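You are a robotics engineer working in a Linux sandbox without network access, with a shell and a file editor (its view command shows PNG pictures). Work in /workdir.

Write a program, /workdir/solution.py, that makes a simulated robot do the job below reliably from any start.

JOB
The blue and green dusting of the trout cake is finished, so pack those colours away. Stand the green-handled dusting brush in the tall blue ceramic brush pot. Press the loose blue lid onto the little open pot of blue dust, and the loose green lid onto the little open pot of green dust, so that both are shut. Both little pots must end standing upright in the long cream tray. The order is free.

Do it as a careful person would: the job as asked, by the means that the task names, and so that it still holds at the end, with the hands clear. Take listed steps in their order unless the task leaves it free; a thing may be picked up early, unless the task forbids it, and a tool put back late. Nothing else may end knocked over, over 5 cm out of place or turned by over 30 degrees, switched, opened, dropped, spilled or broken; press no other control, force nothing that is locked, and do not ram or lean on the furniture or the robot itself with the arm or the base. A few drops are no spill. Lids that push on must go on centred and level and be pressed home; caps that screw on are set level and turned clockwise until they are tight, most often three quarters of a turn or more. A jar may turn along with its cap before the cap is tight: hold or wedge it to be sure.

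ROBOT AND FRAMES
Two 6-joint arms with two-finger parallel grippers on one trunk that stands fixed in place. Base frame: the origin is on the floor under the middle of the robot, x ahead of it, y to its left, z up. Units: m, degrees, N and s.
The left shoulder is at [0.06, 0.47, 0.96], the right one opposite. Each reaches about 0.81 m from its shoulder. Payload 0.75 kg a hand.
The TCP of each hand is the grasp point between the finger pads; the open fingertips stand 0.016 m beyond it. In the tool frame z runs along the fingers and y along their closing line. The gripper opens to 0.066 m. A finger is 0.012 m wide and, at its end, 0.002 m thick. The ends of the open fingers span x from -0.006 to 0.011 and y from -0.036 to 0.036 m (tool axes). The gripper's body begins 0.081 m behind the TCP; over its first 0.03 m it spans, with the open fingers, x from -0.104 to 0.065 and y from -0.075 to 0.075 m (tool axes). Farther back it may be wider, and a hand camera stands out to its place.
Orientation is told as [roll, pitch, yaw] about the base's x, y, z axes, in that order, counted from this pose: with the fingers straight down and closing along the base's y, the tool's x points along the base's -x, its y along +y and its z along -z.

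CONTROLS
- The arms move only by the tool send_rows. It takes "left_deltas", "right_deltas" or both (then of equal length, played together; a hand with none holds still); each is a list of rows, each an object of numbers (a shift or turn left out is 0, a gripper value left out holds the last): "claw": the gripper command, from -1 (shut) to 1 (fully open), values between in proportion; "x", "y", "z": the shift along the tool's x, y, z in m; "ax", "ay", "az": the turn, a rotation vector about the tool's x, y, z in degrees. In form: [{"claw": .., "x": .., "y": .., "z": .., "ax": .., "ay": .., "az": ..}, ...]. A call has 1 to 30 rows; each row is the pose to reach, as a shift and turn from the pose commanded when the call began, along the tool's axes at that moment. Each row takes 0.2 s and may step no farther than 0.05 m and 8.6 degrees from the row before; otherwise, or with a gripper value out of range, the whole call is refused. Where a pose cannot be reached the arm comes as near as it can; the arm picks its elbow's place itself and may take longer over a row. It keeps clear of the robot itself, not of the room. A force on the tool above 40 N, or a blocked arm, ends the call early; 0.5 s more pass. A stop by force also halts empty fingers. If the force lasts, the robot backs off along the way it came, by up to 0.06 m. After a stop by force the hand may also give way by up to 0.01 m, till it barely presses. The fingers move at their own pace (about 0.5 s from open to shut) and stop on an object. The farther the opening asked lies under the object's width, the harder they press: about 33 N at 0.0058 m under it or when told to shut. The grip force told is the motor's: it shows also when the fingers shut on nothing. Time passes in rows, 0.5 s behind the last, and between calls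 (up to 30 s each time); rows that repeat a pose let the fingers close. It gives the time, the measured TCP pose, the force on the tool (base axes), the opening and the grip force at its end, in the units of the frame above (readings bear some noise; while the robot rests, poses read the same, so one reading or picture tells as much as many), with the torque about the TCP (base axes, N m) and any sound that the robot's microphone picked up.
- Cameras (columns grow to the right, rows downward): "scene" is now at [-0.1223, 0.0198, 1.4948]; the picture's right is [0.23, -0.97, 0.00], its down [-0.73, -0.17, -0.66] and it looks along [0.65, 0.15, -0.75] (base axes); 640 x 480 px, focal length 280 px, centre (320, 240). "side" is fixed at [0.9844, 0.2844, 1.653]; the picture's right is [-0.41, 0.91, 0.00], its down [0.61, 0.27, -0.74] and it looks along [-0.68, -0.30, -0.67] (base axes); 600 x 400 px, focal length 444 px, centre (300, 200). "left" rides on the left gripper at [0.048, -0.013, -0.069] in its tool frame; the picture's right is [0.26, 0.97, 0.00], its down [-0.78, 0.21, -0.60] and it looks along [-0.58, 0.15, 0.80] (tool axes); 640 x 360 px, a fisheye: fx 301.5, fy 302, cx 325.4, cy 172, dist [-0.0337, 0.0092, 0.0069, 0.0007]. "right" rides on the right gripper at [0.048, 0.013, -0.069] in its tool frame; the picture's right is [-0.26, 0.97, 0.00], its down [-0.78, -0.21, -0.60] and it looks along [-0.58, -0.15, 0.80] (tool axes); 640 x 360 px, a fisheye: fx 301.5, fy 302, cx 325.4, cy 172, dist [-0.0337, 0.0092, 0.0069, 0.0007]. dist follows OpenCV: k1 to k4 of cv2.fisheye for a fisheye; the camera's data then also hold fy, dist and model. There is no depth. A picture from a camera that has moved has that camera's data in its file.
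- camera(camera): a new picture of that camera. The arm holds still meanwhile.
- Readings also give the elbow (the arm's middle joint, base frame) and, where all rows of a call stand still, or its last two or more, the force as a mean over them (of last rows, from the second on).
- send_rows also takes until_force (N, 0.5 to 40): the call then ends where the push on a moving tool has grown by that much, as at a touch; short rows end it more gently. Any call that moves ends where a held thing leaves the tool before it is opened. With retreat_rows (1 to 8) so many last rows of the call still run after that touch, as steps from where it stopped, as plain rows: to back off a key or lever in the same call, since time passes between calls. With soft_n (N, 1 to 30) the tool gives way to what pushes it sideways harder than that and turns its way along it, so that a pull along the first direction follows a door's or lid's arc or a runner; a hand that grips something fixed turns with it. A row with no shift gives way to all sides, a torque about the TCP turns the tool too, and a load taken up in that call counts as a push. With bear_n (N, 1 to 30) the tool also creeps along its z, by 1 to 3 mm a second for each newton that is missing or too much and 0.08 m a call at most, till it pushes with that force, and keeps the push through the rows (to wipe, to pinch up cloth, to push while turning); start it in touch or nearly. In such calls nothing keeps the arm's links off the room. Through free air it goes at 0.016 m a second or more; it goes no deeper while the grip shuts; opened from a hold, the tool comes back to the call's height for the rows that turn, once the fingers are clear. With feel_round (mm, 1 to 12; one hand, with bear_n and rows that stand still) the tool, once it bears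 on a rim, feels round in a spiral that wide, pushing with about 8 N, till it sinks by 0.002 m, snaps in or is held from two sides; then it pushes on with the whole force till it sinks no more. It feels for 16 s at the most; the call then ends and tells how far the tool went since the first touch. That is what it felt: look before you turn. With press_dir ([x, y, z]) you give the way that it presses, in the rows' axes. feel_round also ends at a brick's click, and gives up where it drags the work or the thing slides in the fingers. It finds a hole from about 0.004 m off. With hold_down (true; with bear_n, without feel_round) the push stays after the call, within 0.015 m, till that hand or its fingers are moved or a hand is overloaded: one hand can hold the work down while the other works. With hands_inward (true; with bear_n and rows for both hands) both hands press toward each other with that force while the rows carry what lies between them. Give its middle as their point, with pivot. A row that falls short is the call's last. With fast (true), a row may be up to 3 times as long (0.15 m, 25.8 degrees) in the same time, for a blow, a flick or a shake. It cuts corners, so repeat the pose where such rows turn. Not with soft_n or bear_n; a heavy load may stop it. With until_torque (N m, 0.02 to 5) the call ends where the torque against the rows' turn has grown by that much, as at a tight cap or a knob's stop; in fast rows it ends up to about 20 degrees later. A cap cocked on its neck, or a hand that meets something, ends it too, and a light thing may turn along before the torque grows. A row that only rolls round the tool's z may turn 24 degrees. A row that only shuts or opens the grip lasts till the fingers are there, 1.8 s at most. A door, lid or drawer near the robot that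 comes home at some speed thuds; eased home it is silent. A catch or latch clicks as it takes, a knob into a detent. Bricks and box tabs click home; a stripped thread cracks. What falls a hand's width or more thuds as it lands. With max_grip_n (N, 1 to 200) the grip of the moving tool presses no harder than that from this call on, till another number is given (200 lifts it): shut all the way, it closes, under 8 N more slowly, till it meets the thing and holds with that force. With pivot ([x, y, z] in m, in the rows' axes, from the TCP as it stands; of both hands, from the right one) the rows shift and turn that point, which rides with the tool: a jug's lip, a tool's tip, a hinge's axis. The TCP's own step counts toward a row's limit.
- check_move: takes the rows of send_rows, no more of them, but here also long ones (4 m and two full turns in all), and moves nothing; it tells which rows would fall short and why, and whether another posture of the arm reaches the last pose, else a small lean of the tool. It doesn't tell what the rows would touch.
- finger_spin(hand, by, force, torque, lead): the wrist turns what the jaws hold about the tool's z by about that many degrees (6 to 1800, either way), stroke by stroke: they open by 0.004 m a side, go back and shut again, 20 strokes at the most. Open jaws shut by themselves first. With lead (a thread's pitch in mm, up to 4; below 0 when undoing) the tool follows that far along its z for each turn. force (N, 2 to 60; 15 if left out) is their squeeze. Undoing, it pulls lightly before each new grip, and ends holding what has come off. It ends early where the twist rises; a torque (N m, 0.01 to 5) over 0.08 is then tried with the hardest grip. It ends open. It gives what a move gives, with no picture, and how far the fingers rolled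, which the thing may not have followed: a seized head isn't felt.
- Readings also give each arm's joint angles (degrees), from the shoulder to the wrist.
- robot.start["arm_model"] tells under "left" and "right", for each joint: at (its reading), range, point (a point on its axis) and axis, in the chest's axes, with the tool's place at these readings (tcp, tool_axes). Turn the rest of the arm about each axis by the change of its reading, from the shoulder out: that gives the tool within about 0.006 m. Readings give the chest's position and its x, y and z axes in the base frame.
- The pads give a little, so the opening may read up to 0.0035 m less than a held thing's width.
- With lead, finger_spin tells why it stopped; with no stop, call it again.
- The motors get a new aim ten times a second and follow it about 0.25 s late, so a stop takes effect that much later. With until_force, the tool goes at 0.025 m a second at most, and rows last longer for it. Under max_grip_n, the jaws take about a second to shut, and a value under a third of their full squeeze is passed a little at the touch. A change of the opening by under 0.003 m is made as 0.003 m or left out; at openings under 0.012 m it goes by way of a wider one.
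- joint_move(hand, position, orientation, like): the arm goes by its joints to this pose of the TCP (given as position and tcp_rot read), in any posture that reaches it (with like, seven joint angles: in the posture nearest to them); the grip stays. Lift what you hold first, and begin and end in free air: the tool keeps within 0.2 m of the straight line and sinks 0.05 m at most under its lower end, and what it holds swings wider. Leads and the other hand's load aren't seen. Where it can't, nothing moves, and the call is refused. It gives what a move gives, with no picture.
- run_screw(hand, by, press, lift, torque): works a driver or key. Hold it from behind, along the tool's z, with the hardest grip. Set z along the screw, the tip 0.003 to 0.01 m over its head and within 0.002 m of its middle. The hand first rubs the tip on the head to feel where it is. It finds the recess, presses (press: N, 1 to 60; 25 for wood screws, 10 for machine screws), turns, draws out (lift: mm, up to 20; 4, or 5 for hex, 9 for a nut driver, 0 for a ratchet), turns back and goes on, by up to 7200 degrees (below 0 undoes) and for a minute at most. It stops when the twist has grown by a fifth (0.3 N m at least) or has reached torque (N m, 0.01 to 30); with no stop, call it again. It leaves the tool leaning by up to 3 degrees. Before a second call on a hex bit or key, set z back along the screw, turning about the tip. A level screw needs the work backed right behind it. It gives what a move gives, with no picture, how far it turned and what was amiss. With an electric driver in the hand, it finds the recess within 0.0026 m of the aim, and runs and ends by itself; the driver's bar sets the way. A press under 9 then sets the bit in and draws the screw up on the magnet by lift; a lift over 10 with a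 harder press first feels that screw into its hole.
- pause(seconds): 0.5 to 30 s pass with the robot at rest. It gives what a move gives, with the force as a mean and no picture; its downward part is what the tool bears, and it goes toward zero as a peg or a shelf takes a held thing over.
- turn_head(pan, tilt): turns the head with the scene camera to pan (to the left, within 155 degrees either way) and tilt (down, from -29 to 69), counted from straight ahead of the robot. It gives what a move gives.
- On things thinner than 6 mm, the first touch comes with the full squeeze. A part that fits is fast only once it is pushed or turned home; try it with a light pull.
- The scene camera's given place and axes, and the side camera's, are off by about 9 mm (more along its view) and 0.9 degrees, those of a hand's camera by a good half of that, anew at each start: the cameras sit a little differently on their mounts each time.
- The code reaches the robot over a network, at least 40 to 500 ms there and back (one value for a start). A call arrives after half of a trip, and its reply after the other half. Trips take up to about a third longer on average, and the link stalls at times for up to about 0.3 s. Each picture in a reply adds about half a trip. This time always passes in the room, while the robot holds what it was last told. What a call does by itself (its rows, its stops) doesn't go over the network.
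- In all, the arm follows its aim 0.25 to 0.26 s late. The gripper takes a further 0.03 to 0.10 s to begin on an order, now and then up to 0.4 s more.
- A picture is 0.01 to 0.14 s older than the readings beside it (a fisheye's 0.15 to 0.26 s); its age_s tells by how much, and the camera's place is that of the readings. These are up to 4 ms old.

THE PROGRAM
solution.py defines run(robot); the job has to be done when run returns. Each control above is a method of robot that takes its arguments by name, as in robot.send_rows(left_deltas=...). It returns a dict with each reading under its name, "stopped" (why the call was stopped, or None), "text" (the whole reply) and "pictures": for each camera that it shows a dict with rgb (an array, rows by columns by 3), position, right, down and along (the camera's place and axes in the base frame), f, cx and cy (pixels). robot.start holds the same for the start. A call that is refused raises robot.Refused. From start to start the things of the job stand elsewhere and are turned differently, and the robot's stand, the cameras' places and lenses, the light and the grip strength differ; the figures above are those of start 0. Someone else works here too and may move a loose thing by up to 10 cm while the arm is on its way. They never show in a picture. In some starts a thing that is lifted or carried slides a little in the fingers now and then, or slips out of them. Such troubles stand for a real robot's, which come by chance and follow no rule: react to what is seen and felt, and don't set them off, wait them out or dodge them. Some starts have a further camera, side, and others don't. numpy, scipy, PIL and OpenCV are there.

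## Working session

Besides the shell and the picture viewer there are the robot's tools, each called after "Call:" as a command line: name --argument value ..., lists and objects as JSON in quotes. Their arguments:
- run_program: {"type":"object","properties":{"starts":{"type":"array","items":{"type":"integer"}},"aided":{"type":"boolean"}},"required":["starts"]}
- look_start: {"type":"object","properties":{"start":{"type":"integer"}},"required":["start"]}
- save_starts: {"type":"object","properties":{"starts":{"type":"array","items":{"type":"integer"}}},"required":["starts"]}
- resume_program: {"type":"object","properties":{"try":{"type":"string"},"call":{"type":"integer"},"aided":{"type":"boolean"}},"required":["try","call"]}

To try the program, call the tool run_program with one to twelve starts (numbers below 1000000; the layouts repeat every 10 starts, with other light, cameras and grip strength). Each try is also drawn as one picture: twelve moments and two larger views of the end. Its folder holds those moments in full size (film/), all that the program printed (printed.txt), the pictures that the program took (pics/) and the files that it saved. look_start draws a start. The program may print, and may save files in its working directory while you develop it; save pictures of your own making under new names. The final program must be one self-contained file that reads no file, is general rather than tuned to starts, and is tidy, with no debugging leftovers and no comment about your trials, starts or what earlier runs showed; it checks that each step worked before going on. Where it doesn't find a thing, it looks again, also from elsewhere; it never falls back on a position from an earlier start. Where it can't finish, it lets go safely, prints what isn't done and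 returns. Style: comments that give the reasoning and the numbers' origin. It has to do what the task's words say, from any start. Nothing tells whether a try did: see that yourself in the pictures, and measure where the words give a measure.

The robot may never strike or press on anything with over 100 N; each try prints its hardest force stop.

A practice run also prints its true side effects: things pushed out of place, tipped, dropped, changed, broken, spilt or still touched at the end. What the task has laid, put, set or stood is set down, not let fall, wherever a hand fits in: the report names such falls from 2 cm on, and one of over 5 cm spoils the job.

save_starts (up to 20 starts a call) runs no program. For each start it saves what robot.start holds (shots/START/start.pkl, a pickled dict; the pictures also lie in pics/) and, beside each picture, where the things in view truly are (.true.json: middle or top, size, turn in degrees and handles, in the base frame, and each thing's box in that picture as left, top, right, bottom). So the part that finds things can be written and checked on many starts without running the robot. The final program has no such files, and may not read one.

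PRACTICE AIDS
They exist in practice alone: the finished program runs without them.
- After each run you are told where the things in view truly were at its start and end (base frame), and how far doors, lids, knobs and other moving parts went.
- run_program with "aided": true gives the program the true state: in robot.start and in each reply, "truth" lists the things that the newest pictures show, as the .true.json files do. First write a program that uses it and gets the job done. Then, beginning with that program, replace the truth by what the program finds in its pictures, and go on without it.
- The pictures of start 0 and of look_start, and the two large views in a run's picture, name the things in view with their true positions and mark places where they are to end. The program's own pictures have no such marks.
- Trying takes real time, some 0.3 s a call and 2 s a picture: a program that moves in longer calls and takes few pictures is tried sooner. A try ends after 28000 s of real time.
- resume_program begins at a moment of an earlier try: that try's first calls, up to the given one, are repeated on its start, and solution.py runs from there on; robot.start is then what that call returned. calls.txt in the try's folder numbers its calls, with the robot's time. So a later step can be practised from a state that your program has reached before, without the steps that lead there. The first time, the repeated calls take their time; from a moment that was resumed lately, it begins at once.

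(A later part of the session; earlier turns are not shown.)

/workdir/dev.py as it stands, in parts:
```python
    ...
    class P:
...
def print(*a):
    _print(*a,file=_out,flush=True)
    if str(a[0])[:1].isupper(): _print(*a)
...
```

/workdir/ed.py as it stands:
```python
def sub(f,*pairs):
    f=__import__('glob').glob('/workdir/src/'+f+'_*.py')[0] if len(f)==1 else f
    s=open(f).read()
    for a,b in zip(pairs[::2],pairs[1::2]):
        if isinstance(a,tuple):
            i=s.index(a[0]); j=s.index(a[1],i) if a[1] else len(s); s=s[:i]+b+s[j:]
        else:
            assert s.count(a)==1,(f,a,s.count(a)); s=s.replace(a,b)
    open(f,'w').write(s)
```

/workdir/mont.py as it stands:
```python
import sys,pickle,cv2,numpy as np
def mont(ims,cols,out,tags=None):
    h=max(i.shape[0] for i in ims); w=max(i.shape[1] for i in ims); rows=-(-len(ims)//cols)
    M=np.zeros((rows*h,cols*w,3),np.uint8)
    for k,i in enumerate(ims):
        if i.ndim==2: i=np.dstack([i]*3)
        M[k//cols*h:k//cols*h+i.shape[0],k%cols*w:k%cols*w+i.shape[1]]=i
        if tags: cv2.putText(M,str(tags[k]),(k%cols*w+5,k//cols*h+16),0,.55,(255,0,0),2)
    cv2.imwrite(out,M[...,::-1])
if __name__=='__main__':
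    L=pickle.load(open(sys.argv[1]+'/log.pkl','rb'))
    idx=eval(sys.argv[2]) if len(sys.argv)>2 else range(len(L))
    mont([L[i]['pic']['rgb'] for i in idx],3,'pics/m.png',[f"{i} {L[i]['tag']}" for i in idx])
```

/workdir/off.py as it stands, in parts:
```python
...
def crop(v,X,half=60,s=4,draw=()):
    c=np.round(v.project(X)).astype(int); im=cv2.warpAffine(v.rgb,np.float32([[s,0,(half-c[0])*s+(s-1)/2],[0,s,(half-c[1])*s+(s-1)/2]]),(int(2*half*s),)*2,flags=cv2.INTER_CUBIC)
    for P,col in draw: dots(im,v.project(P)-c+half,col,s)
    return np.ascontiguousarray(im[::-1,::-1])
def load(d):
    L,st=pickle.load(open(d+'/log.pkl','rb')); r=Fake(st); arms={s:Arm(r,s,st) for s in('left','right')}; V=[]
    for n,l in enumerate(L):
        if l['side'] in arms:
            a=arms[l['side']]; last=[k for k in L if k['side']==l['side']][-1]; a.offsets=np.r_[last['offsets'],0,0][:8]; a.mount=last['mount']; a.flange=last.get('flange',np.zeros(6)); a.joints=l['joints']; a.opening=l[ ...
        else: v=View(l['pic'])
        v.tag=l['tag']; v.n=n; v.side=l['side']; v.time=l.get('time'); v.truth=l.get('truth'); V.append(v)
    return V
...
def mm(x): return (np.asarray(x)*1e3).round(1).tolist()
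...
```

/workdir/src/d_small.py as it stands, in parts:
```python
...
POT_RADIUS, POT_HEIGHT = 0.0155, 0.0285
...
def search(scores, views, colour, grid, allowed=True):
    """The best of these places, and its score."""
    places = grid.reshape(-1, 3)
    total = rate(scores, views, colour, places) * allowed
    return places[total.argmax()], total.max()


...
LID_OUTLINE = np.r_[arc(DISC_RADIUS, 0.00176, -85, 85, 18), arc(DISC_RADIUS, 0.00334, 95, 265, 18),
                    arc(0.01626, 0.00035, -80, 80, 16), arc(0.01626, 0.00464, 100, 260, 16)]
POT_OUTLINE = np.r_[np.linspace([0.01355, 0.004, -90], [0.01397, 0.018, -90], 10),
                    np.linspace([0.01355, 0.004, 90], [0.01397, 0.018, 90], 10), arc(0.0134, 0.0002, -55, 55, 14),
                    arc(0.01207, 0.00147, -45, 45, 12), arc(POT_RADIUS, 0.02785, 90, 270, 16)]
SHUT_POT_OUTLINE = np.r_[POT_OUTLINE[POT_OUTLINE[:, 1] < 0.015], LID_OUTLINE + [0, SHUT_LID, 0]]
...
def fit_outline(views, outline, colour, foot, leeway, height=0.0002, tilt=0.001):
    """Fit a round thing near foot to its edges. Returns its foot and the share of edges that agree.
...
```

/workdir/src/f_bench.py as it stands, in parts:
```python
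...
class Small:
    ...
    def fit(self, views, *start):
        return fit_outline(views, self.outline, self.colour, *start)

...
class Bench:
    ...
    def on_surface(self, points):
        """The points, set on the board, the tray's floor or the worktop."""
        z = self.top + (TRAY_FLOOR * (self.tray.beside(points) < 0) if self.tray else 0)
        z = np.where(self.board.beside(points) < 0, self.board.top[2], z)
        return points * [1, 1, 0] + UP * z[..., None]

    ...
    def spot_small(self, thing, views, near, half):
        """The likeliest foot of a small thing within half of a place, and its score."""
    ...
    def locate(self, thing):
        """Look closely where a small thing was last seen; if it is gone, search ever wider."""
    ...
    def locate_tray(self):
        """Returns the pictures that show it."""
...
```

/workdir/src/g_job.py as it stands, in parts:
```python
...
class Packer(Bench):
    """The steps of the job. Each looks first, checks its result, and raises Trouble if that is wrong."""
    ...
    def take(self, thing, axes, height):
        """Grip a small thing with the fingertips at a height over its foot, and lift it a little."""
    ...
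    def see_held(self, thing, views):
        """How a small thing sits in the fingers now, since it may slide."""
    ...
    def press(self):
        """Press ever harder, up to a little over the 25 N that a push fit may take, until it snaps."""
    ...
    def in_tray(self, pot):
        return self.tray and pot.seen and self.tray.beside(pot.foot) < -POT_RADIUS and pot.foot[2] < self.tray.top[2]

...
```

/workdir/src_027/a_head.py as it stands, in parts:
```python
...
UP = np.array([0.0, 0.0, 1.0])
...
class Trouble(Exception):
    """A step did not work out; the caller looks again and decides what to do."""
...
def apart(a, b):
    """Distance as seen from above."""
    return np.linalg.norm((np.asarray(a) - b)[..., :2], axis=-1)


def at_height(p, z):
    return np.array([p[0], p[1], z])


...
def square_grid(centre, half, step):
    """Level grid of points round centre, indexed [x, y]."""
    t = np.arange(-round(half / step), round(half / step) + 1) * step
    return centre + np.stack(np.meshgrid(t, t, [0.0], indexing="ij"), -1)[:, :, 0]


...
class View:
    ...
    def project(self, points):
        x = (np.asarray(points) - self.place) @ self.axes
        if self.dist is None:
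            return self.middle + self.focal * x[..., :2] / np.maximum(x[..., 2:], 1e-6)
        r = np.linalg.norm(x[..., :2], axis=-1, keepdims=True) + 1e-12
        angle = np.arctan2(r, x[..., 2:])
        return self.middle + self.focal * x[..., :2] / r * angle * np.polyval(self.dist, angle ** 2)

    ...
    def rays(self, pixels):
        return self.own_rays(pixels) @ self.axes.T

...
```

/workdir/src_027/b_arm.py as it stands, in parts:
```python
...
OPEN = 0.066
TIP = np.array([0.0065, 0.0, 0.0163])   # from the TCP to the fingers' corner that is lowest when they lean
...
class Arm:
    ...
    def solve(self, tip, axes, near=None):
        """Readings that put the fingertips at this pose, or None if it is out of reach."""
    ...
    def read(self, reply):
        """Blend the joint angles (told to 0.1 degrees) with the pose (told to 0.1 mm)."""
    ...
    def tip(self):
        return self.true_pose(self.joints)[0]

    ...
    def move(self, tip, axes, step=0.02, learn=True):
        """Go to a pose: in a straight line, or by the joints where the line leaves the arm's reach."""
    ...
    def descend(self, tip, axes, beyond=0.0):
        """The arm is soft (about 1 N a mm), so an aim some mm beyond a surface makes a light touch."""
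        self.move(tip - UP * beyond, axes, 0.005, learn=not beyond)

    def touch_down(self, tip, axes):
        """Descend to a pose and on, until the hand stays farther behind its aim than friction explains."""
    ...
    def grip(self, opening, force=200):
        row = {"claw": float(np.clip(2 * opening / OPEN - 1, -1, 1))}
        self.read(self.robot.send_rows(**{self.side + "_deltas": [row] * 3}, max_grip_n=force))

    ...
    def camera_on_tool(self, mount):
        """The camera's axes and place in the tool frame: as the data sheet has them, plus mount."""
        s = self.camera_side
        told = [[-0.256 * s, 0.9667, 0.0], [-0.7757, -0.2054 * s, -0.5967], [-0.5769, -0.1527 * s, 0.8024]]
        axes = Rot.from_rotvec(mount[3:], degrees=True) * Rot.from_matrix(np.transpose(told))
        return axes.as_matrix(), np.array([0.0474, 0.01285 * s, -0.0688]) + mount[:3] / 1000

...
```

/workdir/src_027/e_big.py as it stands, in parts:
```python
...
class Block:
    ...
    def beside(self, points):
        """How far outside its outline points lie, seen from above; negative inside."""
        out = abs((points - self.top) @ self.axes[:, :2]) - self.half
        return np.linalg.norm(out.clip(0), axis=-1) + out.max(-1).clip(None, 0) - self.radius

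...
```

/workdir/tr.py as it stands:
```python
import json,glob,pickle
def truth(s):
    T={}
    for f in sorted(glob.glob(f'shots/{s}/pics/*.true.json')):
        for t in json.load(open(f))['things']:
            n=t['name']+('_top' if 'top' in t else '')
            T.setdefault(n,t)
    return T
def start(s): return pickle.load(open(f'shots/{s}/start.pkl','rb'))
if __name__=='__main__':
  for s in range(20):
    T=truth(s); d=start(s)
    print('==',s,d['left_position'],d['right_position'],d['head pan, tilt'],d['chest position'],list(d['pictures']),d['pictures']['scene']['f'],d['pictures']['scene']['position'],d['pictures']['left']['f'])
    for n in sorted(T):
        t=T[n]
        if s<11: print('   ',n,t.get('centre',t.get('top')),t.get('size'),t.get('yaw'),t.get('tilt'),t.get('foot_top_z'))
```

```bash
cd /workdir && cat > q1.py <<'E'
from off import *
V=load('runs/029_start61')
c=np.array([565.5,313.8,970])/1e3
ims=[crop(V[i],c,60,3) for i in (21,22,23,41,42,43,74,75,76,77,39,40)]
im=np.vstack([np.hstack(ims[i:i+4]) for i in (0,4,8)])
cv2.imwrite('pics/q1.png',im[...,::-1])
E
python3 q1.py; sed -n '/== shut blue/,$p' runs/029_start61/dev.txt | grep -v touch | cut -c1-150 | sed -n '22,80p'
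```

```text
  known [621.2, 185.3, 917.1] 109.5 0.41
  spot the blue shut pot 0.03 [614.9, 232.5, 951.1] 0.79
  fit the blue shut pot [614.1, 233.0, 952.2] 0.88 view 92
plan [616.6, 126.4, 906.1] [7.5, 12.5] [30]
take the blue shut pot [0.6, 0.3, 0.0] 0.88 view 95
down t 488.4 [0.7, 0.1, 22.8] D [-0.2, -0.5, 0.1, 0.3, -0.3, -0.1] F [4.0, -2.0, 7.0] w 0.041 0.2
grip t 490.0 [0.0, 0.0, 0.0] D [-0.2, -0.5, 0.0, 0.2, -0.2, 0.0] F [7.0, -4.0, 8.0] w 0.0323 32.9
held [11.8, -0.0, 19.0] [11.4, -0.1, 19.1] 0.81 lean 30 view 96
set t 501.6 [1.2, 0.3, 2.1] D [-0.1, -0.3, -0.5, 0.0, 0.3, -0.0] F [-6.0, 4.0, 4.0] w 0.0323 33.1
  spot the blue shut pot 0.03 [620.6, 126.4, 906.1] 0.76
  fit the blue shut pot [617.7, 125.7, 908.2] 0.87 view 97
== stand_brush 517.1
jar [452.9, 65.3, 903.1] 0.84 view 100
in jar [np.int64(0), np.int64(0), np.int64(0)] view 100
jar [446.1, 80.9, 903.1] 0.74 view 103
brush [381.2, 75.8, 908.1] 98.0 0.94
brush [381.2, 75.8, 908.1] 98.0 0.95 view 104
plan brush (np.float64(0.04768516964858646), (1, 30))
jar [446.4, 80.7, 903.1] 0.74 view 107
handle [1 1 1 1 1 1 1 1 1 1 0 0 0 0 0 0 0 0 0 0 0]
down t 568.1 [0.9, 0.3, 1.8] D [-0.1, -0.0, -0.5, -0.0, 0.0, 0.1] F [-6.0, 3.0, 7.0] w 0.0346 1.7
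grip t 570.1 [0.0, 0.0, 0.0] D [-0.1, -0.1, -0.5, -0.2, -0.0, 0.3] F [-6.0, 3.0, 6.0] w 0.0095 32.8
plan brush (np.float64(0.04768516964858646), (1, 30))
jar [446.6, 80.7, 903.1] 0.72 view 109
     q [  55.   20.   59.  -32.   65. -140.]
in t 586.9 [-0.0, -1.0, 0.3] D [-0.1, -0.4, 0.2, -0.1, -0.4, 0.0] F [2.0, -3.0, 7.0] w 0.0091 33.6
     q [  56.   17.   83.  -41.   48. -124.]
jar [453.3, 65.3, 903.1] 0.65 view 111
in jar [np.int64(0), np.int64(589), np.int64(524)] view 111
== inspect_tray 606.0
board [589.6, 469.0, 951.1] 123.25 0.36
tray [619.5, 185.7, 917.1] 110.5 0.39 view 114
  known [619.5, 185.7, 917.1] 110.5 0.39
  spot the blue shut pot 0.008 [617.7, 123.7, 906.1] 0.73
top 0.9031259437741394 left [ 0.   0.  -0.4 -0.2  0.1  4.2  0.2 -0.1] [ 5.8 -3.8 -3.3 -0.6  0.3 -0.5]
board [585.0, 471.0, 951.1] 123.5 0.58
board [588.0, 468.0, 951.1] 123.5 0.37
jar [452.4, 66.1, 903.1] 0.68 view 120
tray [618.0, 186.0, 917.1] 111.5 0.24 view 120
  spot the blue shut pot 0.2 [621.0, 123.0, 903.1] 0.82
  spot the green open pot 0.2 [559.0, 315.0, 951.1] 0.58
  spot the green lid 0.2 [565.0, 315.0, 978.6] 0.82
== shut green 690.4
  spot the green open pot 0.03 [579.0, 311.0, 951.1] 0.59
  fit the green open pot [568.2, 314.7, 951.0] 0.86 view 135
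  spot the green lid 0.03 [563.0, 315.0, 978.5] 0.66
  fit the green lid [566.3, 314.1, 973.8] 0.55 view 138
  spot the green lid 0.15 [565.0, 313.0, 978.5] 0.63
  spot the green lid 0.03 [565.0, 315.0, 978.5] 0.66
  fit the green lid [566.5, 314.1, 973.6] 0.54 view 144
  spot the green lid 0.3 [559.0, 313.0, 978.5] 0.59
  spot the green lid 0.03 [565.0, 315.0, 978.5] 0.63
  fit the green lid [566.3, 314.1, 974.4] 0.5 view 150
Trouble: the green lid was not found.
== shut green 781.7
  spot the green open pot 0.03 [578.2, 312.7, 951.1] 0.6
  fit the green open pot [567.8, 314.7, 951.8] 0.85 view 153
  spot the green lid 0.03 [563.0, 315.0, 979.3] 0.64
  fit the green lid [565.4, 314.3, 974.3] 0.52 view 156
```

View /workdir/pics/q1.png

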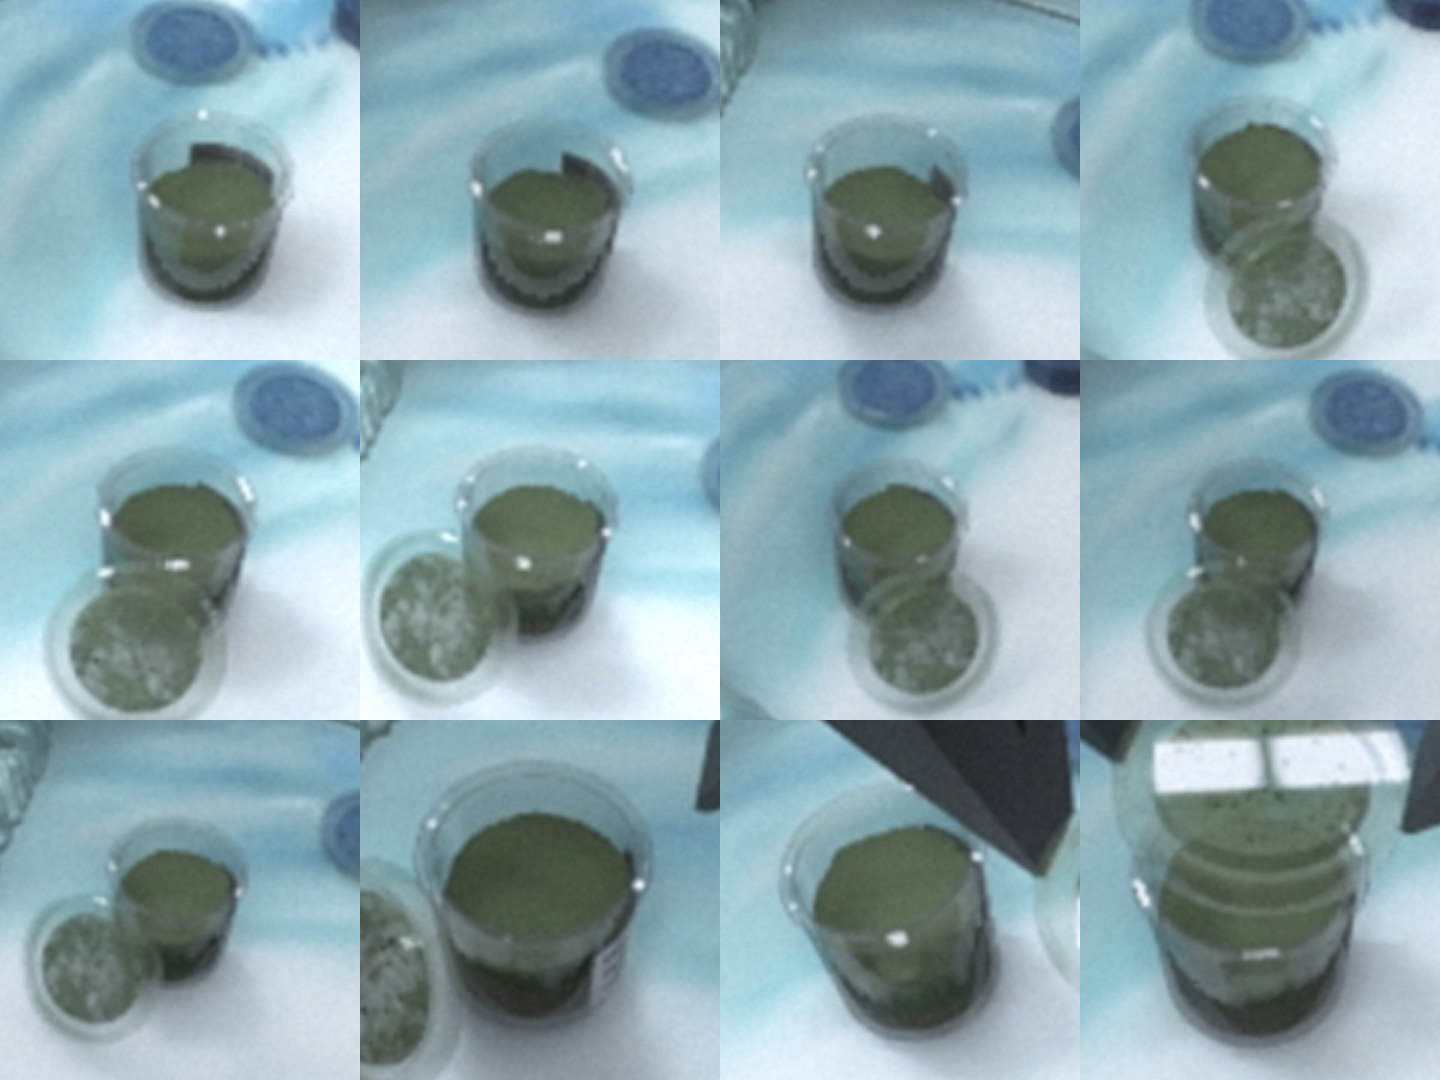

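```bash
cd /workdir && cat > q2.py <<'E'
from off import *
V=load('runs/029_start61')
c=np.array([565.5,313.8,970])/1e3
px={41:(1285-1080,295),42:(137,648-360),43:(420-360,615-360),74:(928-720,637-360),75:(1225-1080,632-360),76:(92,970-720)}
A=0;b=0
for i,p in px.items():
    v=V[i]; cc=np.round(v.project(c)); uv=cc+60-(np.array(p)+.5)/3-.5
    d=v.rays(uv); P=np.eye(3)-np.outer(d,d); A=A+P; b=b+P@v.place
print(mm(np.linalg.solve(A,b)))
E
python3 q2.py; sed -n '/== shut green 781/,$p' runs/029_start61/dev.txt | grep -v touch | cut -c1-150 | head -60; cat runs/029_start61/printed.txt | tail -20; grep -n -B3 -A3 '21[0-9]\.' runs/029_start61/calls.txt | cut -c1-200 | head -30
```

```text
[539.1, 320.7, 969.0]
== shut green 781.7
  spot the green open pot 0.03 [578.2, 312.7, 951.1] 0.6
  fit the green open pot [567.8, 314.7, 951.8] 0.85 view 153
  spot the green lid 0.03 [563.0, 315.0, 979.3] 0.64
  fit the green lid [565.4, 314.3, 974.3] 0.52 view 156
  spot the green lid 0.15 [563.0, 315.0, 979.3] 0.64
  spot the green lid 0.03 [565.0, 317.0, 979.3] 0.62
  fit the green lid [565.5, 313.9, 974.3] 0.54 view 162
  spot the green lid 0.3 [559.0, 317.0, 979.3] 0.54
  spot the green lid 0.03 [563.0, 315.0, 979.3] 0.61
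  fit the green lid [565.7, 314.0, 974.2] 0.56 view 168
take the green lid [-0.5, -2.9, -0.0] 0.54 view 171
down t 862.9 [-0.1, -0.9, 1.9] D [-0.2, -2.5, 0.1, 0.2, -0.4, -0.2] F [23.0, -9.0, 6.0] w 0.041 0.1
grip t 864.5 [0.0, 0.0, 0.0] D [-0.1, -2.3, -0.4, -0.1, 0.1, -0.1] F [25.0, -10.0, 7.0] w 0.0274 32.8
Trouble: the green lid is not between the fingers.
== shut green 873.7
  spot the green open pot 0.03 [577.8, 312.7, 951.1] 0.61
  fit the green open pot [567.9, 314.1, 952.0] 0.84 view 172
  spot the green lid 0.03 [537.7, 322.0, 951.1] 0.99
  fit the green lid [537.1, 321.0, 951.9] 0.96 view 175
take the green lid [0.2, 0.3, -0.0] 0.88 view 178
down t 907.2 [1.9, -0.7, 0.1] D [-0.0, -0.1, -0.2, -0.1, -0.4, 0.1] F [-8.0, 4.0, 2.0] w 0.0407 0.0
grip t 908.8 [0.0, 0.0, 0.0] D [-0.0, -0.1, -0.2, -0.0, -0.3, 0.1] F [-2.0, 1.0, 5.0] w 0.0327 32.9
held [1.4, 0.0, -0.2] [-0.5, -0.2, 0.3] 0.81 lean 14 view 179
held [-0.5, -0.2, 0.3] [-0.3, -0.3, 0.1] 0.81 lean 16 view 180
  spot the green open pot 0.03 [569.9, 314.1, 951.1] 0.64
  fit the green open pot [570.0, 314.6, 951.9] 0.93 view 180
over 2 [1.3, 1.7, -21.5]
seat t 920.8 [1.1, 0.2, 1.4] D [-0.1, -0.2, -0.6, 0.0, -0.0, 0.1] F [-17.0, 4.0, -2.0] w 0.0327 33.0
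push rise 26.1 t 923.0 [0.9, 0.2, 1.3] D [-0.0, 0.2, -0.1, -0.1, -0.0, 0.2] F [-9.0, 3.0, 3.0] w 0.0327 32.7
press 8 t 925.2 [0.6, 0.3, -0.3] D [-0.0, 0.6, 0.1, 0.0, 0.2, 0.1] F [7.0, -2.0, 14.0] w 0.0327 33.6
press 14 t 927.4 [0.2, -0.1, -1.5] D [-0.0, 1.2, 0.4, -0.1, 0.4, 0.1] F [10.0, -3.0, 21.0] w 0.0327 33.5 heard: snap
== stow green 933.8
board [589.5, 469.5, 951.1] 124.25 0.34
tray [621.0, 186.0, 917.1] 109.5 0.33 view 182
  spot the green shut pot 0.03 [572.0, 314.6, 951.1] 0.65
  fit the green shut pot [571.4, 314.3, 951.9] 0.84 view 185
plan [667.7, 126.1, 906.1] [6.1, 12.5] [42]
take the green shut pot [0.8, 0.0, 0.1] 0.86 view 188
down t 971.4 [-0.4, 0.5, 21.7] D [-0.1, -0.1, -0.1, 0.1, -0.2, 0.2] F [3.0, -2.0, 7.0] w 0.041 0.1
grip t 973.0 [0.0, 0.0, 0.0] D [-0.1, -0.2, -0.0, 0.0, -0.2, 0.0] F [1.0, -1.0, 6.0] w 0.0327 33.3
held [14.2, -0.0, 16.2] [14.2, -0.1, 16.1] 0.77 lean 42 view 189
set t 985.3 [2.0, -0.1, 2.1] D [-0.0, -0.3, -0.3, 0.1, 0.2, -0.1] F [6.0, -3.0, 7.0] w 0.0327 33.2
  spot the green shut pot 0.03 [671.7, 122.1, 906.1] 0.49
  fit the green shut pot [669.1, 124.8, 908.5] 0.78 view 190
== stand_brush 1001.6
jar [452.6, 66.6, 903.1] 0.71 view 193
in jar [np.int64(469), np.int64(561), np.int64(540)] view 193
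== inspect_tray 1015.7
board [588.2, 470.1, 951.1] 124.25 0.34
tray [620.0, 185.6, 917.1] 110.5 0.21 view 196
  known [620.0, 185.6, 917.1] 110.5 0.21
  spot the blue shut pot 0.008 [619.0, 125.0, 906.1] 0.77
  spot the green shut pot 0.008 [671.1, 124.8, 906.1] 0.54
Both pots are shut and stand in the tray; the brush stands in its pot.
Trouble: the green lid would not go on.
While putting back: the left arm was stopped: stopped in row 7 (left hand): the held thing left the tool; the commanded pose is now the measured one.
Trouble: the green lid was not found.
Trouble: the green lid is not between the fingers.
Trouble: the green lid was not found.
Trouble: the green lid is not between the fingers.
Both pots are shut and stand in the tray; the brush stands in its pot.
112-112 203.6 s send_rows
113-113 206.0 s send_rows
114-114 208.5 s send_rows
115:115 210.1 s send_rows
116:116 212.9 s send_rows
117:117 213.9 s joint_move
118:118 215.5 s send_rows
119:119 216.9 s send_rows
120-120 220.7 s send_rows
121-121 221.0 s camera
122-122 224.0 s send_rows
```

```bash
cd /workdir && cat > q3.py <<'E'
import re,glob,numpy as np
R=[]
for d in sorted(glob.glob('runs/02[679]_start*')):
    t=open(d+'/dev.txt').read()
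    for part in re.split('== ',t):
        if part.startswith('shut'):
            h=re.findall(r'held (\[.*?\]) (\[.*?\]) ([\d.]+) lean (\d+)',part); r=re.findall(r'rise ([\d.]+)',part)
            tr=re.findall(r'seat t (?:[\d.]+) \[([-\d.]+).*\n\s+TRUE lid-pot \[([-\d.]+)',part)
            if len(h)>1 and r:
                L=np.radians(int(h[0][3])); a,b,c=map(np.array,(eval(h[0][0]),eval(h[0][1]),eval(h[1][1])))
                rad=np.array([np.cos(L),0,-np.sin(L)])
                R.append((int(h[0][3]),d[5:8]+'/'+d.split('start')[1],part.split()[1][0],round((b-a)@rad,1),round((c-b)@rad,1),round((c-b)[1],1),h[0][2],h[1][2],r[0],tr[:1]))
for r in sorted(R): print(*r)
E
python3 q3.py | tr -d "[]()'" | paste - - | column -t -s$'\t'
```

```text
bash: column: command not found
```

```bash
cd /workdir && python3 q3.py | tr -d "[]()'" | paste - - 
```

```text
10 027/42 g -1.1 0.1 0.2 0.71 0.73 26.3 0.1, 0.0	10 027/49 g -1.9 0.6 -0.1 0.56 0.66 26.4 0.2, 0.0
10 029/51 g -1.0 0.3 -0.2 0.63 0.52 26.2 	10 029/52 b -3.8 0.5 0.0 0.66 0.83 25.8 
10 029/52 b -1.2 0.3 0.1 0.74 0.62 28.5 	10 029/52 b 0.0 0.1 -0.1 0.63 0.82 25.8 
10 029/52 g -1.3 0.5 0.1 0.76 0.75 26.6 	10 029/56 g -0.8 0.5 -0.2 0.62 0.7 26.0 
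10 029/59 g -3.0 0.6 -0.1 0.61 0.55 25.9 	10 029/61 g -1.4 1.6 -0.7 0.6 0.71 29.8 
10 029/65 g -1.6 0.3 -0.2 0.58 0.64 25.9 	11 027/41 g -1.5 0.5 -0.1 0.63 0.66 26.0 -0.2, 0.0
11 027/42 b -2.9 0.3 0.3 0.71 0.76 25.3 -0.2, 0.0	11 027/44 g -2.5 0.3 -0.2 0.57 0.63 26.3 0.7, 1.0
11 027/45 g -2.0 0.4 -0.3 0.63 0.69 26.2 -0.4, 0.0	11 029/54 g -1.4 0.3 -0.1 0.63 0.73 27.7 
14 027/44 b 0.0 0.1 -0.2 0.76 0.83 26.1 -0.6, 0.0	14 027/48 g -2.0 0.7 -0.2 0.55 0.63 26.0 -0.2, 0.0
14 029/50 g -1.6 0.4 -0.2 0.61 0.76 25.9 	14 029/54 b 0.4 0.4 -0.3 0.73 0.69 26.0 
14 029/60 g -0.9 0.4 -0.3 0.67 0.75 26.5 	14 029/61 g -2.0 0.2 -0.1 0.81 0.81 26.1 
14 029/65 b -0.9 0.2 -0.3 0.85 0.83 25.7 	14 029/65 b -0.9 0.2 -0.1 0.71 0.84 26.0 
15 027/45 b -1.5 0.2 -0.2 0.87 0.81 25.9 -1.3, 0.0	15 029/65 b -1.2 0.1 -0.1 0.71 0.87 25.6 
18 027/46 g -1.5 0.6 0.0 0.6 0.78 25.7 -0.0, 1.0	18 029/53 g -1.5 0.3 0.0 0.61 0.76 26.2 
22 027/41 b -0.9 0.3 -0.1 0.94 0.78 25.6 -0.1, 0.0	22 027/43 g -1.8 0.6 0.0 0.78 0.84 28.4 -0.3, 0.6
22 027/47 g -0.4 0.4 -0.2 0.69 0.8 25.7 -0.4, 0.0	22 029/51 b -0.9 0.0 0.1 0.89 0.83 25.8 
22 029/57 g -2.4 0.3 0.1 0.74 0.77 26.2 	22 029/61 b -1.7 0.5 -0.4 0.84 0.93 25.9 
23 027/49 b -3.4 0.2 0.1 0.82 0.84 26.2 -0.9, 0.0	23 029/59 b -1.8 0.4 0.1 0.89 0.84 26.0 
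26 029/56 b -1.1 0.0 0.1 0.82 0.8 26.3 	30 027/48 b -1.2 1.2 -0.3 0.81 0.82 25.6 -1.2, 0.0
30 029/50 b 0.5 0.3 -0.2 0.77 0.96 25.8 	30 029/58 g 0.3 0.5 -0.2 0.79 0.64 25.4 
30 029/60 b 0.3 0.2 -0.3 0.75 0.94 26.0 	34 027/43 b -0.1 0.6 -0.4 0.81 0.91 25.9 -1.1, 0.0
34 027/46 b -0.2 0.9 -0.4 0.85 0.82 26.3 -0.6, 0.0	34 027/47 b 0.0 0.4 -0.3 0.79 0.9 26.2 -0.0, 0.0
34 029/53 b -0.4 0.8 -0.4 0.86 0.83 25.8 	34 029/57 b 0.4 0.4 -0.2 0.81 0.94 26.0 
34 029/58 b 1.6 0.4 -0.2 0.76 0.78 25.9 	50 027/38 g 0.5 1.1 -0.2 0.79 0.48 25.2 -1.3, 0.0
54 027/38 b -2.4 6.0 -1.0 0.23 0.54 26.1 -1.6, 0.0	
```

```bash
cd /workdir && cat > q4.py <<'E'
from off import *
import re
P=print
for d in sys.argv[1:]:
    V=load(d); t=open(d+'/dev.txt').read(); out=[]; done=set()
    for c,k,f,sh,n in re.findall(r'fit the (\w+) (open|shut) pot (\[.*\]) ([\d.]+) view (\d+)',t):
        n=int(n)
        if 'close_ups' not in V[n].tag or (c,k) in done: continue
        done.add((c,k)); f=np.array(eval(f))/1e3; W=V[n:n+3]
        top=float(re.findall(r'top ([\d.]+)',t)[0]); z=top+.049
        r=[]
        for h in (0.002,0.0008):
            f2,s2=fit_outline(W,POT_OUTLINE if k=='open' else SHUT_POT_OUTLINE,c,at_height(f,z),0.008,h); r.append(f'{(f2[2]-z)*1e3:.1f}/{s2:.2f}')
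        g=square_grid(f2+UP*0.026,0.014,0.002); l,sc=search(lid_scores,W,c,g)
        l,s=fit_outline(W,LID_OUTLINE,c,l,0.008,0.0002)
        o,so=fit_outline(W,SHUT_POT_OUTLINE if k=='open' else POT_OUTLINE,c,f2,0.008,0.0008)
        out.append(f'{c[0]}{k[0]} {" ".join(r)} lid {sc:.2f} {s:.2f} other {so:.2f}')
    P(d[-2:],' | '.join(out))
E
(python3 q4.py runs/029_start5[0-6] > /tmp/a &  python3 q4.py runs/029_start5[7-9] runs/029_start6* > /tmp/b; wait); cat /tmp/a /tmp/b; grep -h 'fit the .* lid .* 9[78]' runs/028*/dev.txt
```

```text
50 go -1.3/0.97 -0.9/0.97 lid 0.52 0.36 other 0.56 | gs -1.6/0.82 -1.3/0.83 lid 0.85 0.68 other 0.92 | bo -1.4/0.92 -1.1/0.87 lid 0.52 0.41 other 0.62 | bs -1.7/0.89 -1.5/0.89 lid 0.93 0.72 other 0.94
51 go 0.5/0.95 0.3/0.95 lid 0.53 0.36 other 0.59 | gs -0.4/0.82 -0.3/0.82 lid 0.83 0.71 other 0.95 | bo -0.4/0.90 -0.2/0.91 lid 0.69 0.48 other 0.63 | bs -0.3/0.83 -0.2/0.83 lid 0.70 0.74 other 0.94
52 go 1.0/0.96 0.8/0.98 lid 0.59 0.36 other 0.58 | gs 0.3/0.75 0.2/0.75 lid 0.65 0.60 other 0.87 | bo 0.9/0.90 0.5/0.91 lid 0.63 0.47 other 0.62 | bs 0.9/0.82 0.7/0.82 lid 0.81 0.72 other 0.90
53 go 1.1/0.96 0.7/0.96 lid 0.52 0.41 other 0.57 | gs 0.8/0.81 0.7/0.81 lid 0.85 0.70 other 0.92 | bo 1.7/0.87 1.0/0.85 lid 0.47 0.37 other 0.48 | bs 1.5/0.88 1.3/0.89 lid 0.88 0.80 other 0.87
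54 go -0.5/0.97 -0.3/0.96 lid 0.52 0.39 other 0.59 | gs -1.1/0.80 -0.9/0.80 lid 0.78 0.68 other 0.92 | bo -1.1/0.95 -0.6/0.95 lid 0.65 0.52 other 0.67 | bs -1.2/0.79 -0.9/0.79 lid 0.70 0.60 other 0.92
56 go 0.0/0.93 0.0/0.93 lid 0.62 0.40 other 0.64 | gs -0.6/0.82 -0.4/0.82 lid 0.79 0.68 other 0.95 | bo 0.1/0.94 0.1/0.94 lid 0.63 0.49 other 0.66 | bs 0.1/0.84 0.0/0.84 lid 0.86 0.70 other 0.93
57 go 0.3/0.95 0.2/0.95 lid 0.65 0.34 other 0.59 | gs -0.8/0.78 -0.6/0.78 lid 0.65 0.62 other 0.84 | bo -0.1/0.95 -0.0/0.95 lid 0.51 0.37 other 0.56 | bs 0.3/0.88 0.2/0.88 lid 0.94 0.80 other 0.97
58 go -0.1/0.87 -0.1/0.87 lid 0.61 0.36 other 0.49 | gs -0.5/0.75 -0.4/0.75 lid 0.59 0.65 other 0.76 | bo -0.7/0.91 -0.6/0.91 lid 0.56 0.39 other 0.63 | bs -0.9/0.75 -0.7/0.75 lid 0.80 0.61 other 0.85
59 go 1.3/0.95 0.9/0.95 lid 0.52 0.41 other 0.60 | gs 1.0/0.82 0.8/0.82 lid 0.87 0.73 other 0.93 | bo 1.4/0.81 0.6/0.78 lid 0.61 0.46 other 0.61 | bs 1.8/0.83 1.5/0.84 lid 0.73 0.75 other 0.93
60 go -1.5/0.97 -1.0/0.98 lid 0.51 0.38 other 0.57 | gs -1.9/0.83 -1.5/0.84 lid 0.84 0.74 other 0.94 | bo -1.5/0.88 -1.1/0.81 lid 0.47 0.42 other 0.64 | bs -1.6/0.88 -1.3/0.88 lid 0.88 0.73 other 0.91
61 go 0.4/0.95 0.3/0.94 lid 0.54 0.39 other 0.62 | bo 0.5/0.95 0.3/0.96 lid 0.54 0.47 other 0.64 | bs 0.2/0.88 0.2/0.88 lid 0.92 0.80 other 0.96 | gs -0.1/0.84 -0.1/0.85 lid 0.77 0.73 other 0.94
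65 go 0.7/0.98 0.5/0.98 lid 0.54 0.41 other 0.59 | gs 0.1/0.82 0.1/0.82 lid 0.87 0.71 other 0.92 | bo 0.4/0.95 0.2/0.94 lid 0.68 0.44 other 0.63 | bs 0.1/0.82 0.1/0.82 lid 0.72 0.76 other 0.93
  fit the blue lid [611.8, 276.8, 941.2] 0.95 view 98
  fit the green lid [527.9, -461.8, 985.2] 0.72 view 41
  fit the blue lid [592.4, -548.7, 988.9] 0.68 view 219
  fit the blue lid [591.9, -548.1, 988.8] 0.69 view 245
  fit the blue lid [586.3, -553.9, 989.1] 0.67 view 269
  fit the blue lid [666.8, 294.6, 955.6] 0.83 view 98
```

```bash
cd /workdir && grep -A2 '== shut blue' runs/029_start{52,65}/dev.txt -h; grep -h -A1 'spot the .* pot 0.03' runs/02[79]*/dev.txt | python3 -c "
import sys,re,numpy as np
t=sys.stdin.read()
R={}
for k,a,b,s in re.findall(r'spot the (\w+ \w+) pot 0.03 (\[.*\]).*\n.*fit.* (\[.*\]) ([\d.]+)',t):
    R.setdefault(k,[]).append(np.linalg.norm((np.array(eval(a))-eval(b))[:2]))
for k,v in R.items(): print(k,len(v),np.percentile(v,[10,50,90,97,100]).round(1))
"; grep -B1 -A14 'fit the green lid \[527.9' runs/028*/dev.txt -h | cut -c1-150;  grep -B3 -A8 'fit the blue lid \[592.4' runs/028*/dev.txt -h | cut -c1-150
```

```text
== shut blue 195.9
  spot the blue open pot 0.03 [578.0, -552.0, 945.6] 0.88
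  fit the blue open pot [568.4, -544.3, 944.7] 0.66 view 43
--
== shut blue 322.4
  spot the blue open pot 0.03 [582.8, -551.6, 945.6] 0.89
  fit the blue open pot [572.5, -545.1, 946.6] 0.77 view 69
--
== shut blue 376.2
  spot the blue open pot 0.03 [570.5, -540.9, 945.6] 0.86
  fit the blue open pot [571.0, -545.5, 947.6] 0.9 view 80
--
== shut blue 207.5
  spot the blue open pot 0.03 [575.0, 267.0, 955.8] 0.91
  fit the blue open pot [565.9, 272.8, 953.9] 0.68 view 42
--
== shut blue 341.1
  spot the blue open pot 0.03 [573.7, 265.7, 955.8] 0.9
  fit the blue open pot [563.6, 271.7, 955.1] 0.8 view 68
--
== shut blue 472.9
  spot the blue open pot 0.03 [572.9, 270.5, 955.8] 0.86
  fit the blue open pot [571.2, 273.0, 956.2] 0.9 view 94
green open 59 [ 2.   3.9  9.3 10.7 11.4]
green shut 44 [0.6 1.1 3.4 4.2 6.2]
blue open 67 [ 2.6  4.7 11.4 12.1 12.3]
blue shut 44 [ 0.6  1.8  4.   7.2 12.5]
  spot the green lid 0.03 [525.0, -462.5, 987.5] 0.8
  fit the green lid [527.9, -461.8, 985.2] 0.72 view 41
take the green lid [0.2, 0.2, 0.1] 0.76 view 44
down t 201.6 [0.9, -0.3, 1.4] D [0.3, -0.3, 0.2, -0.3, -0.3, 0.3] F [3.0, -1.0, 7.0] w 0.0409 0.1
grip t 203.2 [0.0, 0.0, 0.0] D [0.1, -0.3, 0.2, 0.1, -0.3, 0.0] F [1.0, -1.0, 5.0] w 0.0323 28.8
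held [1.0, 0.0, 1.2] [3.6, 1.2, 0.7] 0.48 lean 10 view 45
held [3.6, 1.2, 0.7] [0.0, 0.0, 1.4] 0.62 lean 12 view 46
  spot the green open pot 0.03 [530.6, -457.9, 957.5] 0.82
  fit the green open pot [528.6, -462.3, 959.8] 0.96 view 46
over 3 [-3.6, -0.0, -21.1]
seat t 217.3 [0.4, 0.1, 0.4] D [0.1, -0.1, -0.2, -0.1, 0.1, 0.0] F [-0.0, -1.0, 5.0] w 0.0323 29.0
     TRUE lid-pot [0.0, 0.0, 15.0] 1 pot [0.532, -0.464, 0.972] 0 0.6
push rise -0.3 t 219.5 [0.4, 0.2, 0.2] D [0.1, 0.2, -0.3, -0.0, 0.1, 0.2] F [-8.0, -0.0, 3.0] w 0.0323 29.6
     TRUE lid-pot [0.0, 0.0, 15.0] 1 pot [0.532, -0.464, 0.972] 0 0.6
press 8 t 221.7 [0.3, -0.0, -0.3] D [0.1, 0.6, -0.2, 0.1, 0.3, -0.0] F [-8.0, -0.0, 6.0] w 0.0323 28.8
press 14 t 223.9 [-0.4, 0.3, -1.3] D [0.0, 1.1, 0.2, 0.1, 0.2, -0.0] F [-12.0, -0.0, 9.0] w 0.0323 29.0 heard: snap
  spot the blue open pot 0.03 [590.0, -543.0, 957.4] 0.73
  fit the blue open pot [593.8, -544.2, 959.7] 0.85 view 216
  spot the blue lid 0.03 [596.0, -549.0, 987.2] 0.58
  fit the blue lid [592.4, -548.7, 988.9] 0.68 view 219
take the blue lid [0.5, 0.0, -0.0] 0.66 view 222
down t 1149.3 [0.4, 0.5, 1.4] D [0.0, -0.2, -0.5, -0.1, 0.3, 0.0] F [3.0, -1.0, 6.0] w 0.0409 0.0
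grip t 1150.9 [0.0, 0.0, 0.0] D [0.0, -0.2, -0.5, -0.1, 0.3, 0.0] F [4.0, -1.0, 7.0] w 0.0317 28.8
held [0.9, -0.0, 1.2] [0.0, 0.1, 1.4] 0.85 lean 10 view 223
held [0.0, 0.1, 1.4] [0.2, 0.2, 1.3] 0.84 lean 12 view 224
  spot the blue open pot 0.03 [593.8, -542.2, 957.4] 0.83
  fit the blue open pot [594.0, -544.1, 959.6] 0.96 view 224
over 3 [0.0, -0.3, -21.5]
```

```bash
cd /workdir && grep -h 'spot the .* lid 0.2 ' runs/02[679]*/dev.txt | awk '{print $NF}' | sort -n | head -8 | tr '\n' ' '; cat > e9.py <<'E'
from ed import sub
sub('d','BOARD_HEIGHT = 0.048 ','BOARD_HEIGHT = 0.049 ')
sub('e','(0.215, 0.115), 0.014, 0.003','(0.215, 0.115), 0.014, 0.004')
sub('f','''        free = self.jar.beside(grid) > 0.01
''','''        weights = 1.0 * (self.jar.beside(grid) > 0.01)
''',
('                atop = (apart(grid','        print(\'  spot\''),
'''                # A lid may have slipped onto a pot. That counts less, since bare dust looks much like its disc.
                atop = (apart(grid, pot.foot) < POT_RADIUS) & (thing.kind == "lid")
                grid[atop, 2] = pot.foot[2] + pot.height - 0.0015
                weights *= np.where(atop, 0.65, apart(grid, pot.foot) > 0.027)
        foot, score = search(thing.scores, views, thing.colour, grid, weights)
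''',
'''        foot, share = thing.fit(views, at_height(foot, level or foot[2]), 0.008, 0.0002 if level else 0.002)
''','''        # The spot may be off by the dust's radius, and a surface's height by 1 mm.
        foot, share = thing.fit(views, at_height(foot, level or foot[2]), 0.013, 0.0002 if level else 0.001)
''',
'''        self.colour, self.foot, self.seen = colour, foot, False
''','''        self.colour, self.foot = colour, foot
        self.seen = self.stowed = False
''')
sub('d','def search(scores, views, colour, grid, allowed=True):','def search(scores, views, colour, grid, weights=1):','places) * allowed','places) * weights')
sub('g',
('        step = pot.foot[2] - lid.foot[2]','        arm.snapped = False'),
'''        # On one surface the two feet are level, which is surer than two measurements of 1 mm error each.
        level = lid.foot[2] if abs(pot.foot[2] - lid.foot[2]) < 0.003 else pot.foot[2]
        on_a_pot = lid.foot[2] > self.on_surface(lid.foot)[2] + POT_HEIGHT / 2
        self.take(lid, at_lid, 0.0 if on_a_pot else None)
''',
'lid.foot[2] + step, nudge','level, nudge',
'''    def take(self, thing, axes, height):
        """Grip a small thing with the fingertips at a height over its foot, and lift it a little."""
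''','''    def take(self, thing, axes, height):
        """Grip a small thing and lift it a little: the fingertips at a height over its foot, or else on the surface."""
''',
'''        (arm.descend if height else arm.touch_down)(thing.foot + UP * height, axes)
''','''        if height is None:
            arm.touch_down(thing.foot, axes)
        else:
            arm.descend(thing.foot + UP * height, axes)
''',
'''    def plan_lid(self''','''    def after_slide(self, seeming):
        """Where a held lid is, and how far it has slid down; to one camera, lower looks like nearer."""
        arm = self.arm
        ray = arm.axes @ (TIP + seeming - arm.camera_on_tool(arm.mount)[1])
        ray /= -ray[2]
        lower = (arm.axes @ (self.held - seeming))[:2] @ ray[:2] / (ray[:2] @ ray[:2])
        slide = max(lower - 0.0005, 0)  # the pads sag by that much as it leaves the board
        return seeming + slide * ray @ arm.axes, slide

    def plan_lid(self''',
'''        held = self.see_held(lid, views)
''','''        held, slide = self.after_slide(self.see_held(lid, views))
''',
"print('over', len(views),","print('over', len(views), 'slide', mm(slide),",
('        rise = arm.tip[2] - self.taken_from','    def press'),
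'''        dropped = arm.tip[2] - self.taken_from[0][2] - slide < level - lid.foot[2] + POT_HEIGHT - 0.0012
        if dropped:
            self.press()
        if not arm.snapped:
            arm.move(arm.tip + UP * 0.014, axes, 0.005)
            if dropped:  # the pressing may have cocked it in the fingers, so it needs a new grip
                raise Trouble(f"{lid} did not snap home")
        return arm.snapped

''',
('    def inspect_tray','        place, at_pot'),
'''    def confirm_stowed(self, pot):
        """Only a close look tells a standing pot from one that has tipped over."""
        pot.stowed = False
        self.locate(pot)
        pot.stowed = self.in_tray(pot)
        return pot.stowed

    def inspect_tray(self):
        """Look where the tray is now, and whether the pots that stood in it still do."""
        views = self.locate_tray()
        for pot in self.pots.values():
            if pot.stowed and not (self.in_tray(pot) and self.spot_small(pot, views, pot.foot, 0.008)[1] > 0.35):
                self.confirm_stowed(pot)

    def stow(self, colour):
        arm, pot = self.arm, self.pots[colour]
        arm.grip(OPEN)
        self.inspect_tray()
        if self.confirm_stowed(pot):
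            return
''',
'''        self.locate(pot)
        if not self.in_tray(pot):
            raise''','''        if not self.confirm_stowed(pot):
            raise''',
'elif not self.in_tray(self.pots[colour]):','elif not self.pots[colour].stowed:',
'jar, q = search','jar, _ = search','mm(jar), round(q','mm(jar), round(_','blue, q = search','blue, _ = search','mm(blue), round(q','mm(blue), round(_','green, q = search','green, _ = search','mm(green), round(q','mm(green), round(_')
E
python3 e9.py && ./mk && cat > q4.py <<'E'
from off import *
import re
P=print
for d in sys.argv[1:]:
    V=load(d); t=open(d+'/dev.txt').read(); out=[]; done=set()
    for sp,c,k,f,sh,n in re.findall(r'pot 0.03 (\[.*\]).*\n  fit the (\w+) (open|shut) pot (\[.*\]) ([\d.]+) view (\d+)',t):
        n=int(n)
        if 'close_ups' not in V[n].tag or (c,k) in done: continue
        done.add((c,k)); f=np.array(eval(f))/1e3; sp=np.array(eval(sp))/1e3+UP*.001; W=V[n:n+3]
        t0=time.time(); f2,s2=fit_outline(W,POT_OUTLINE if k=='open' else SHUT_POT_OUTLINE,c,sp,0.013,0.001); t0=time.time()-t0
        g=square_grid(f2+UP*0.027,0.014,0.002); l,sc=search(lid_scores,W,c,g)
        l,s=fit_outline(W,LID_OUTLINE,c,l,0.013,0.001)
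        out.append(f'{c[0]}{k[0]} d{np.linalg.norm(f2-f)*1e3:.1f} {s2:.2f} lid {s:.2f} z{(l-f2)[2]*1e3:.1f}')
    P(d[-2:],' | '.join(out),round(t0,1))
E
(python3 q4.py runs/029_start5[0-6] > /tmp/a &  python3 q4.py runs/029_start5[7-9] runs/029_start6* > /tmp/b; wait); cat /tmp/a /tmp/b
```

```text
0.66 0.7 0.77 0.78 0.78 0.79 0.8 0.8 1636 solution.py
50 go d0.3 0.97 lid 0.39 z25.7 | gs d0.3 0.82 lid 0.71 z25.1 | bo d0.4 0.92 lid 0.40 z26.5 | bs d0.2 0.89 lid 0.86 z25.0 0.3
51 go d0.0 0.95 lid 0.38 z26.3 | gs d0.2 0.82 lid 0.71 z25.3 | bo d0.3 0.90 lid 0.43 z26.3 | bs d0.1 0.83 lid 0.75 z25.2 0.3
52 go d0.1 0.97 lid 0.37 z26.4 | gs d0.1 0.75 lid 0.59 z25.7 | bo d3.5 0.90 lid 0.50 z25.4 | bs d0.1 0.81 lid 0.71 z25.4 0.3
53 go d0.1 0.95 lid 0.37 z25.8 | gs d0.1 0.80 lid 0.70 z25.4 | bo d0.1 0.85 lid 0.40 z25.6 | bs d0.2 0.89 lid 0.83 z25.2 0.3
54 go d0.3 0.96 lid 0.39 z25.8 | gs d0.3 0.79 lid 0.68 z25.0 | bo d0.7 0.94 lid 0.53 z26.5 | bs d0.3 0.78 lid 0.65 z25.0 0.3
56 go d0.2 0.93 lid 0.40 z26.4 | gs d0.1 0.82 lid 0.69 z25.1 | bo d0.5 0.94 lid 0.48 z25.9 | bs d0.1 0.84 lid 0.72 z25.3 0.3
57 go d0.0 0.95 lid 0.38 z26.2 | gs d0.3 0.78 lid 0.63 z25.1 | bo d0.1 0.92 lid 0.35 z26.4 | bs d0.1 0.89 lid 0.84 z25.2 0.3
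58 go d0.1 0.87 lid 0.35 z26.3 | gs d0.1 0.77 lid 0.70 z25.3 | bo d0.2 0.91 lid 0.41 z26.4 | bs d0.1 0.75 lid 0.63 z24.9 0.3
59 go d0.2 0.96 lid 0.34 z26.1 | gs d0.1 0.82 lid 0.73 z25.4 | bo d0.8 0.78 lid 0.46 z25.8 | bs d0.2 0.84 lid 0.75 z25.5 0.3
60 go d0.5 0.98 lid 0.40 z25.7 | gs d0.3 0.84 lid 0.74 z25.1 | bo d0.5 0.89 lid 0.45 z25.1 | bs d0.2 0.89 lid 0.83 z25.0 0.3
61 go d0.5 0.94 lid 0.38 z25.6 | bo d0.4 0.95 lid 0.44 z25.1 | bs d0.4 0.88 lid 0.81 z25.2 | gs d0.1 0.84 lid 0.76 z25.4 0.3
65 go d0.1 0.98 lid 0.40 z27.3 | gs d0.0 0.82 lid 0.73 z25.4 | bo d4.3 0.95 lid 0.50 z25.9 | bs d0.0 0.82 lid 0.78 z25.2 0.3
```

```bash
cd /workdir && cat > exp3.py <<'E'


# test only: falsify the belief about the held lid, which is what a slide does
_take=Packer.take
def _t3(s,thing,axes,height):
    _take(s,thing,axes,height)
    if thing.kind=='lid':
        d=0.002; s.held=s.held+UP@s.arm.axes*d; s.taken_from=(s.taken_from[0]-UP*d,s.taken_from[1])
Packer.take=_t3
Packer.to_do=lambda s:{c:(s.shut,c) for c in('green','blue') if s.pots[c].kind=='open pot'}
E
./mk exp3.py
```

```text
1646 solution.py
```

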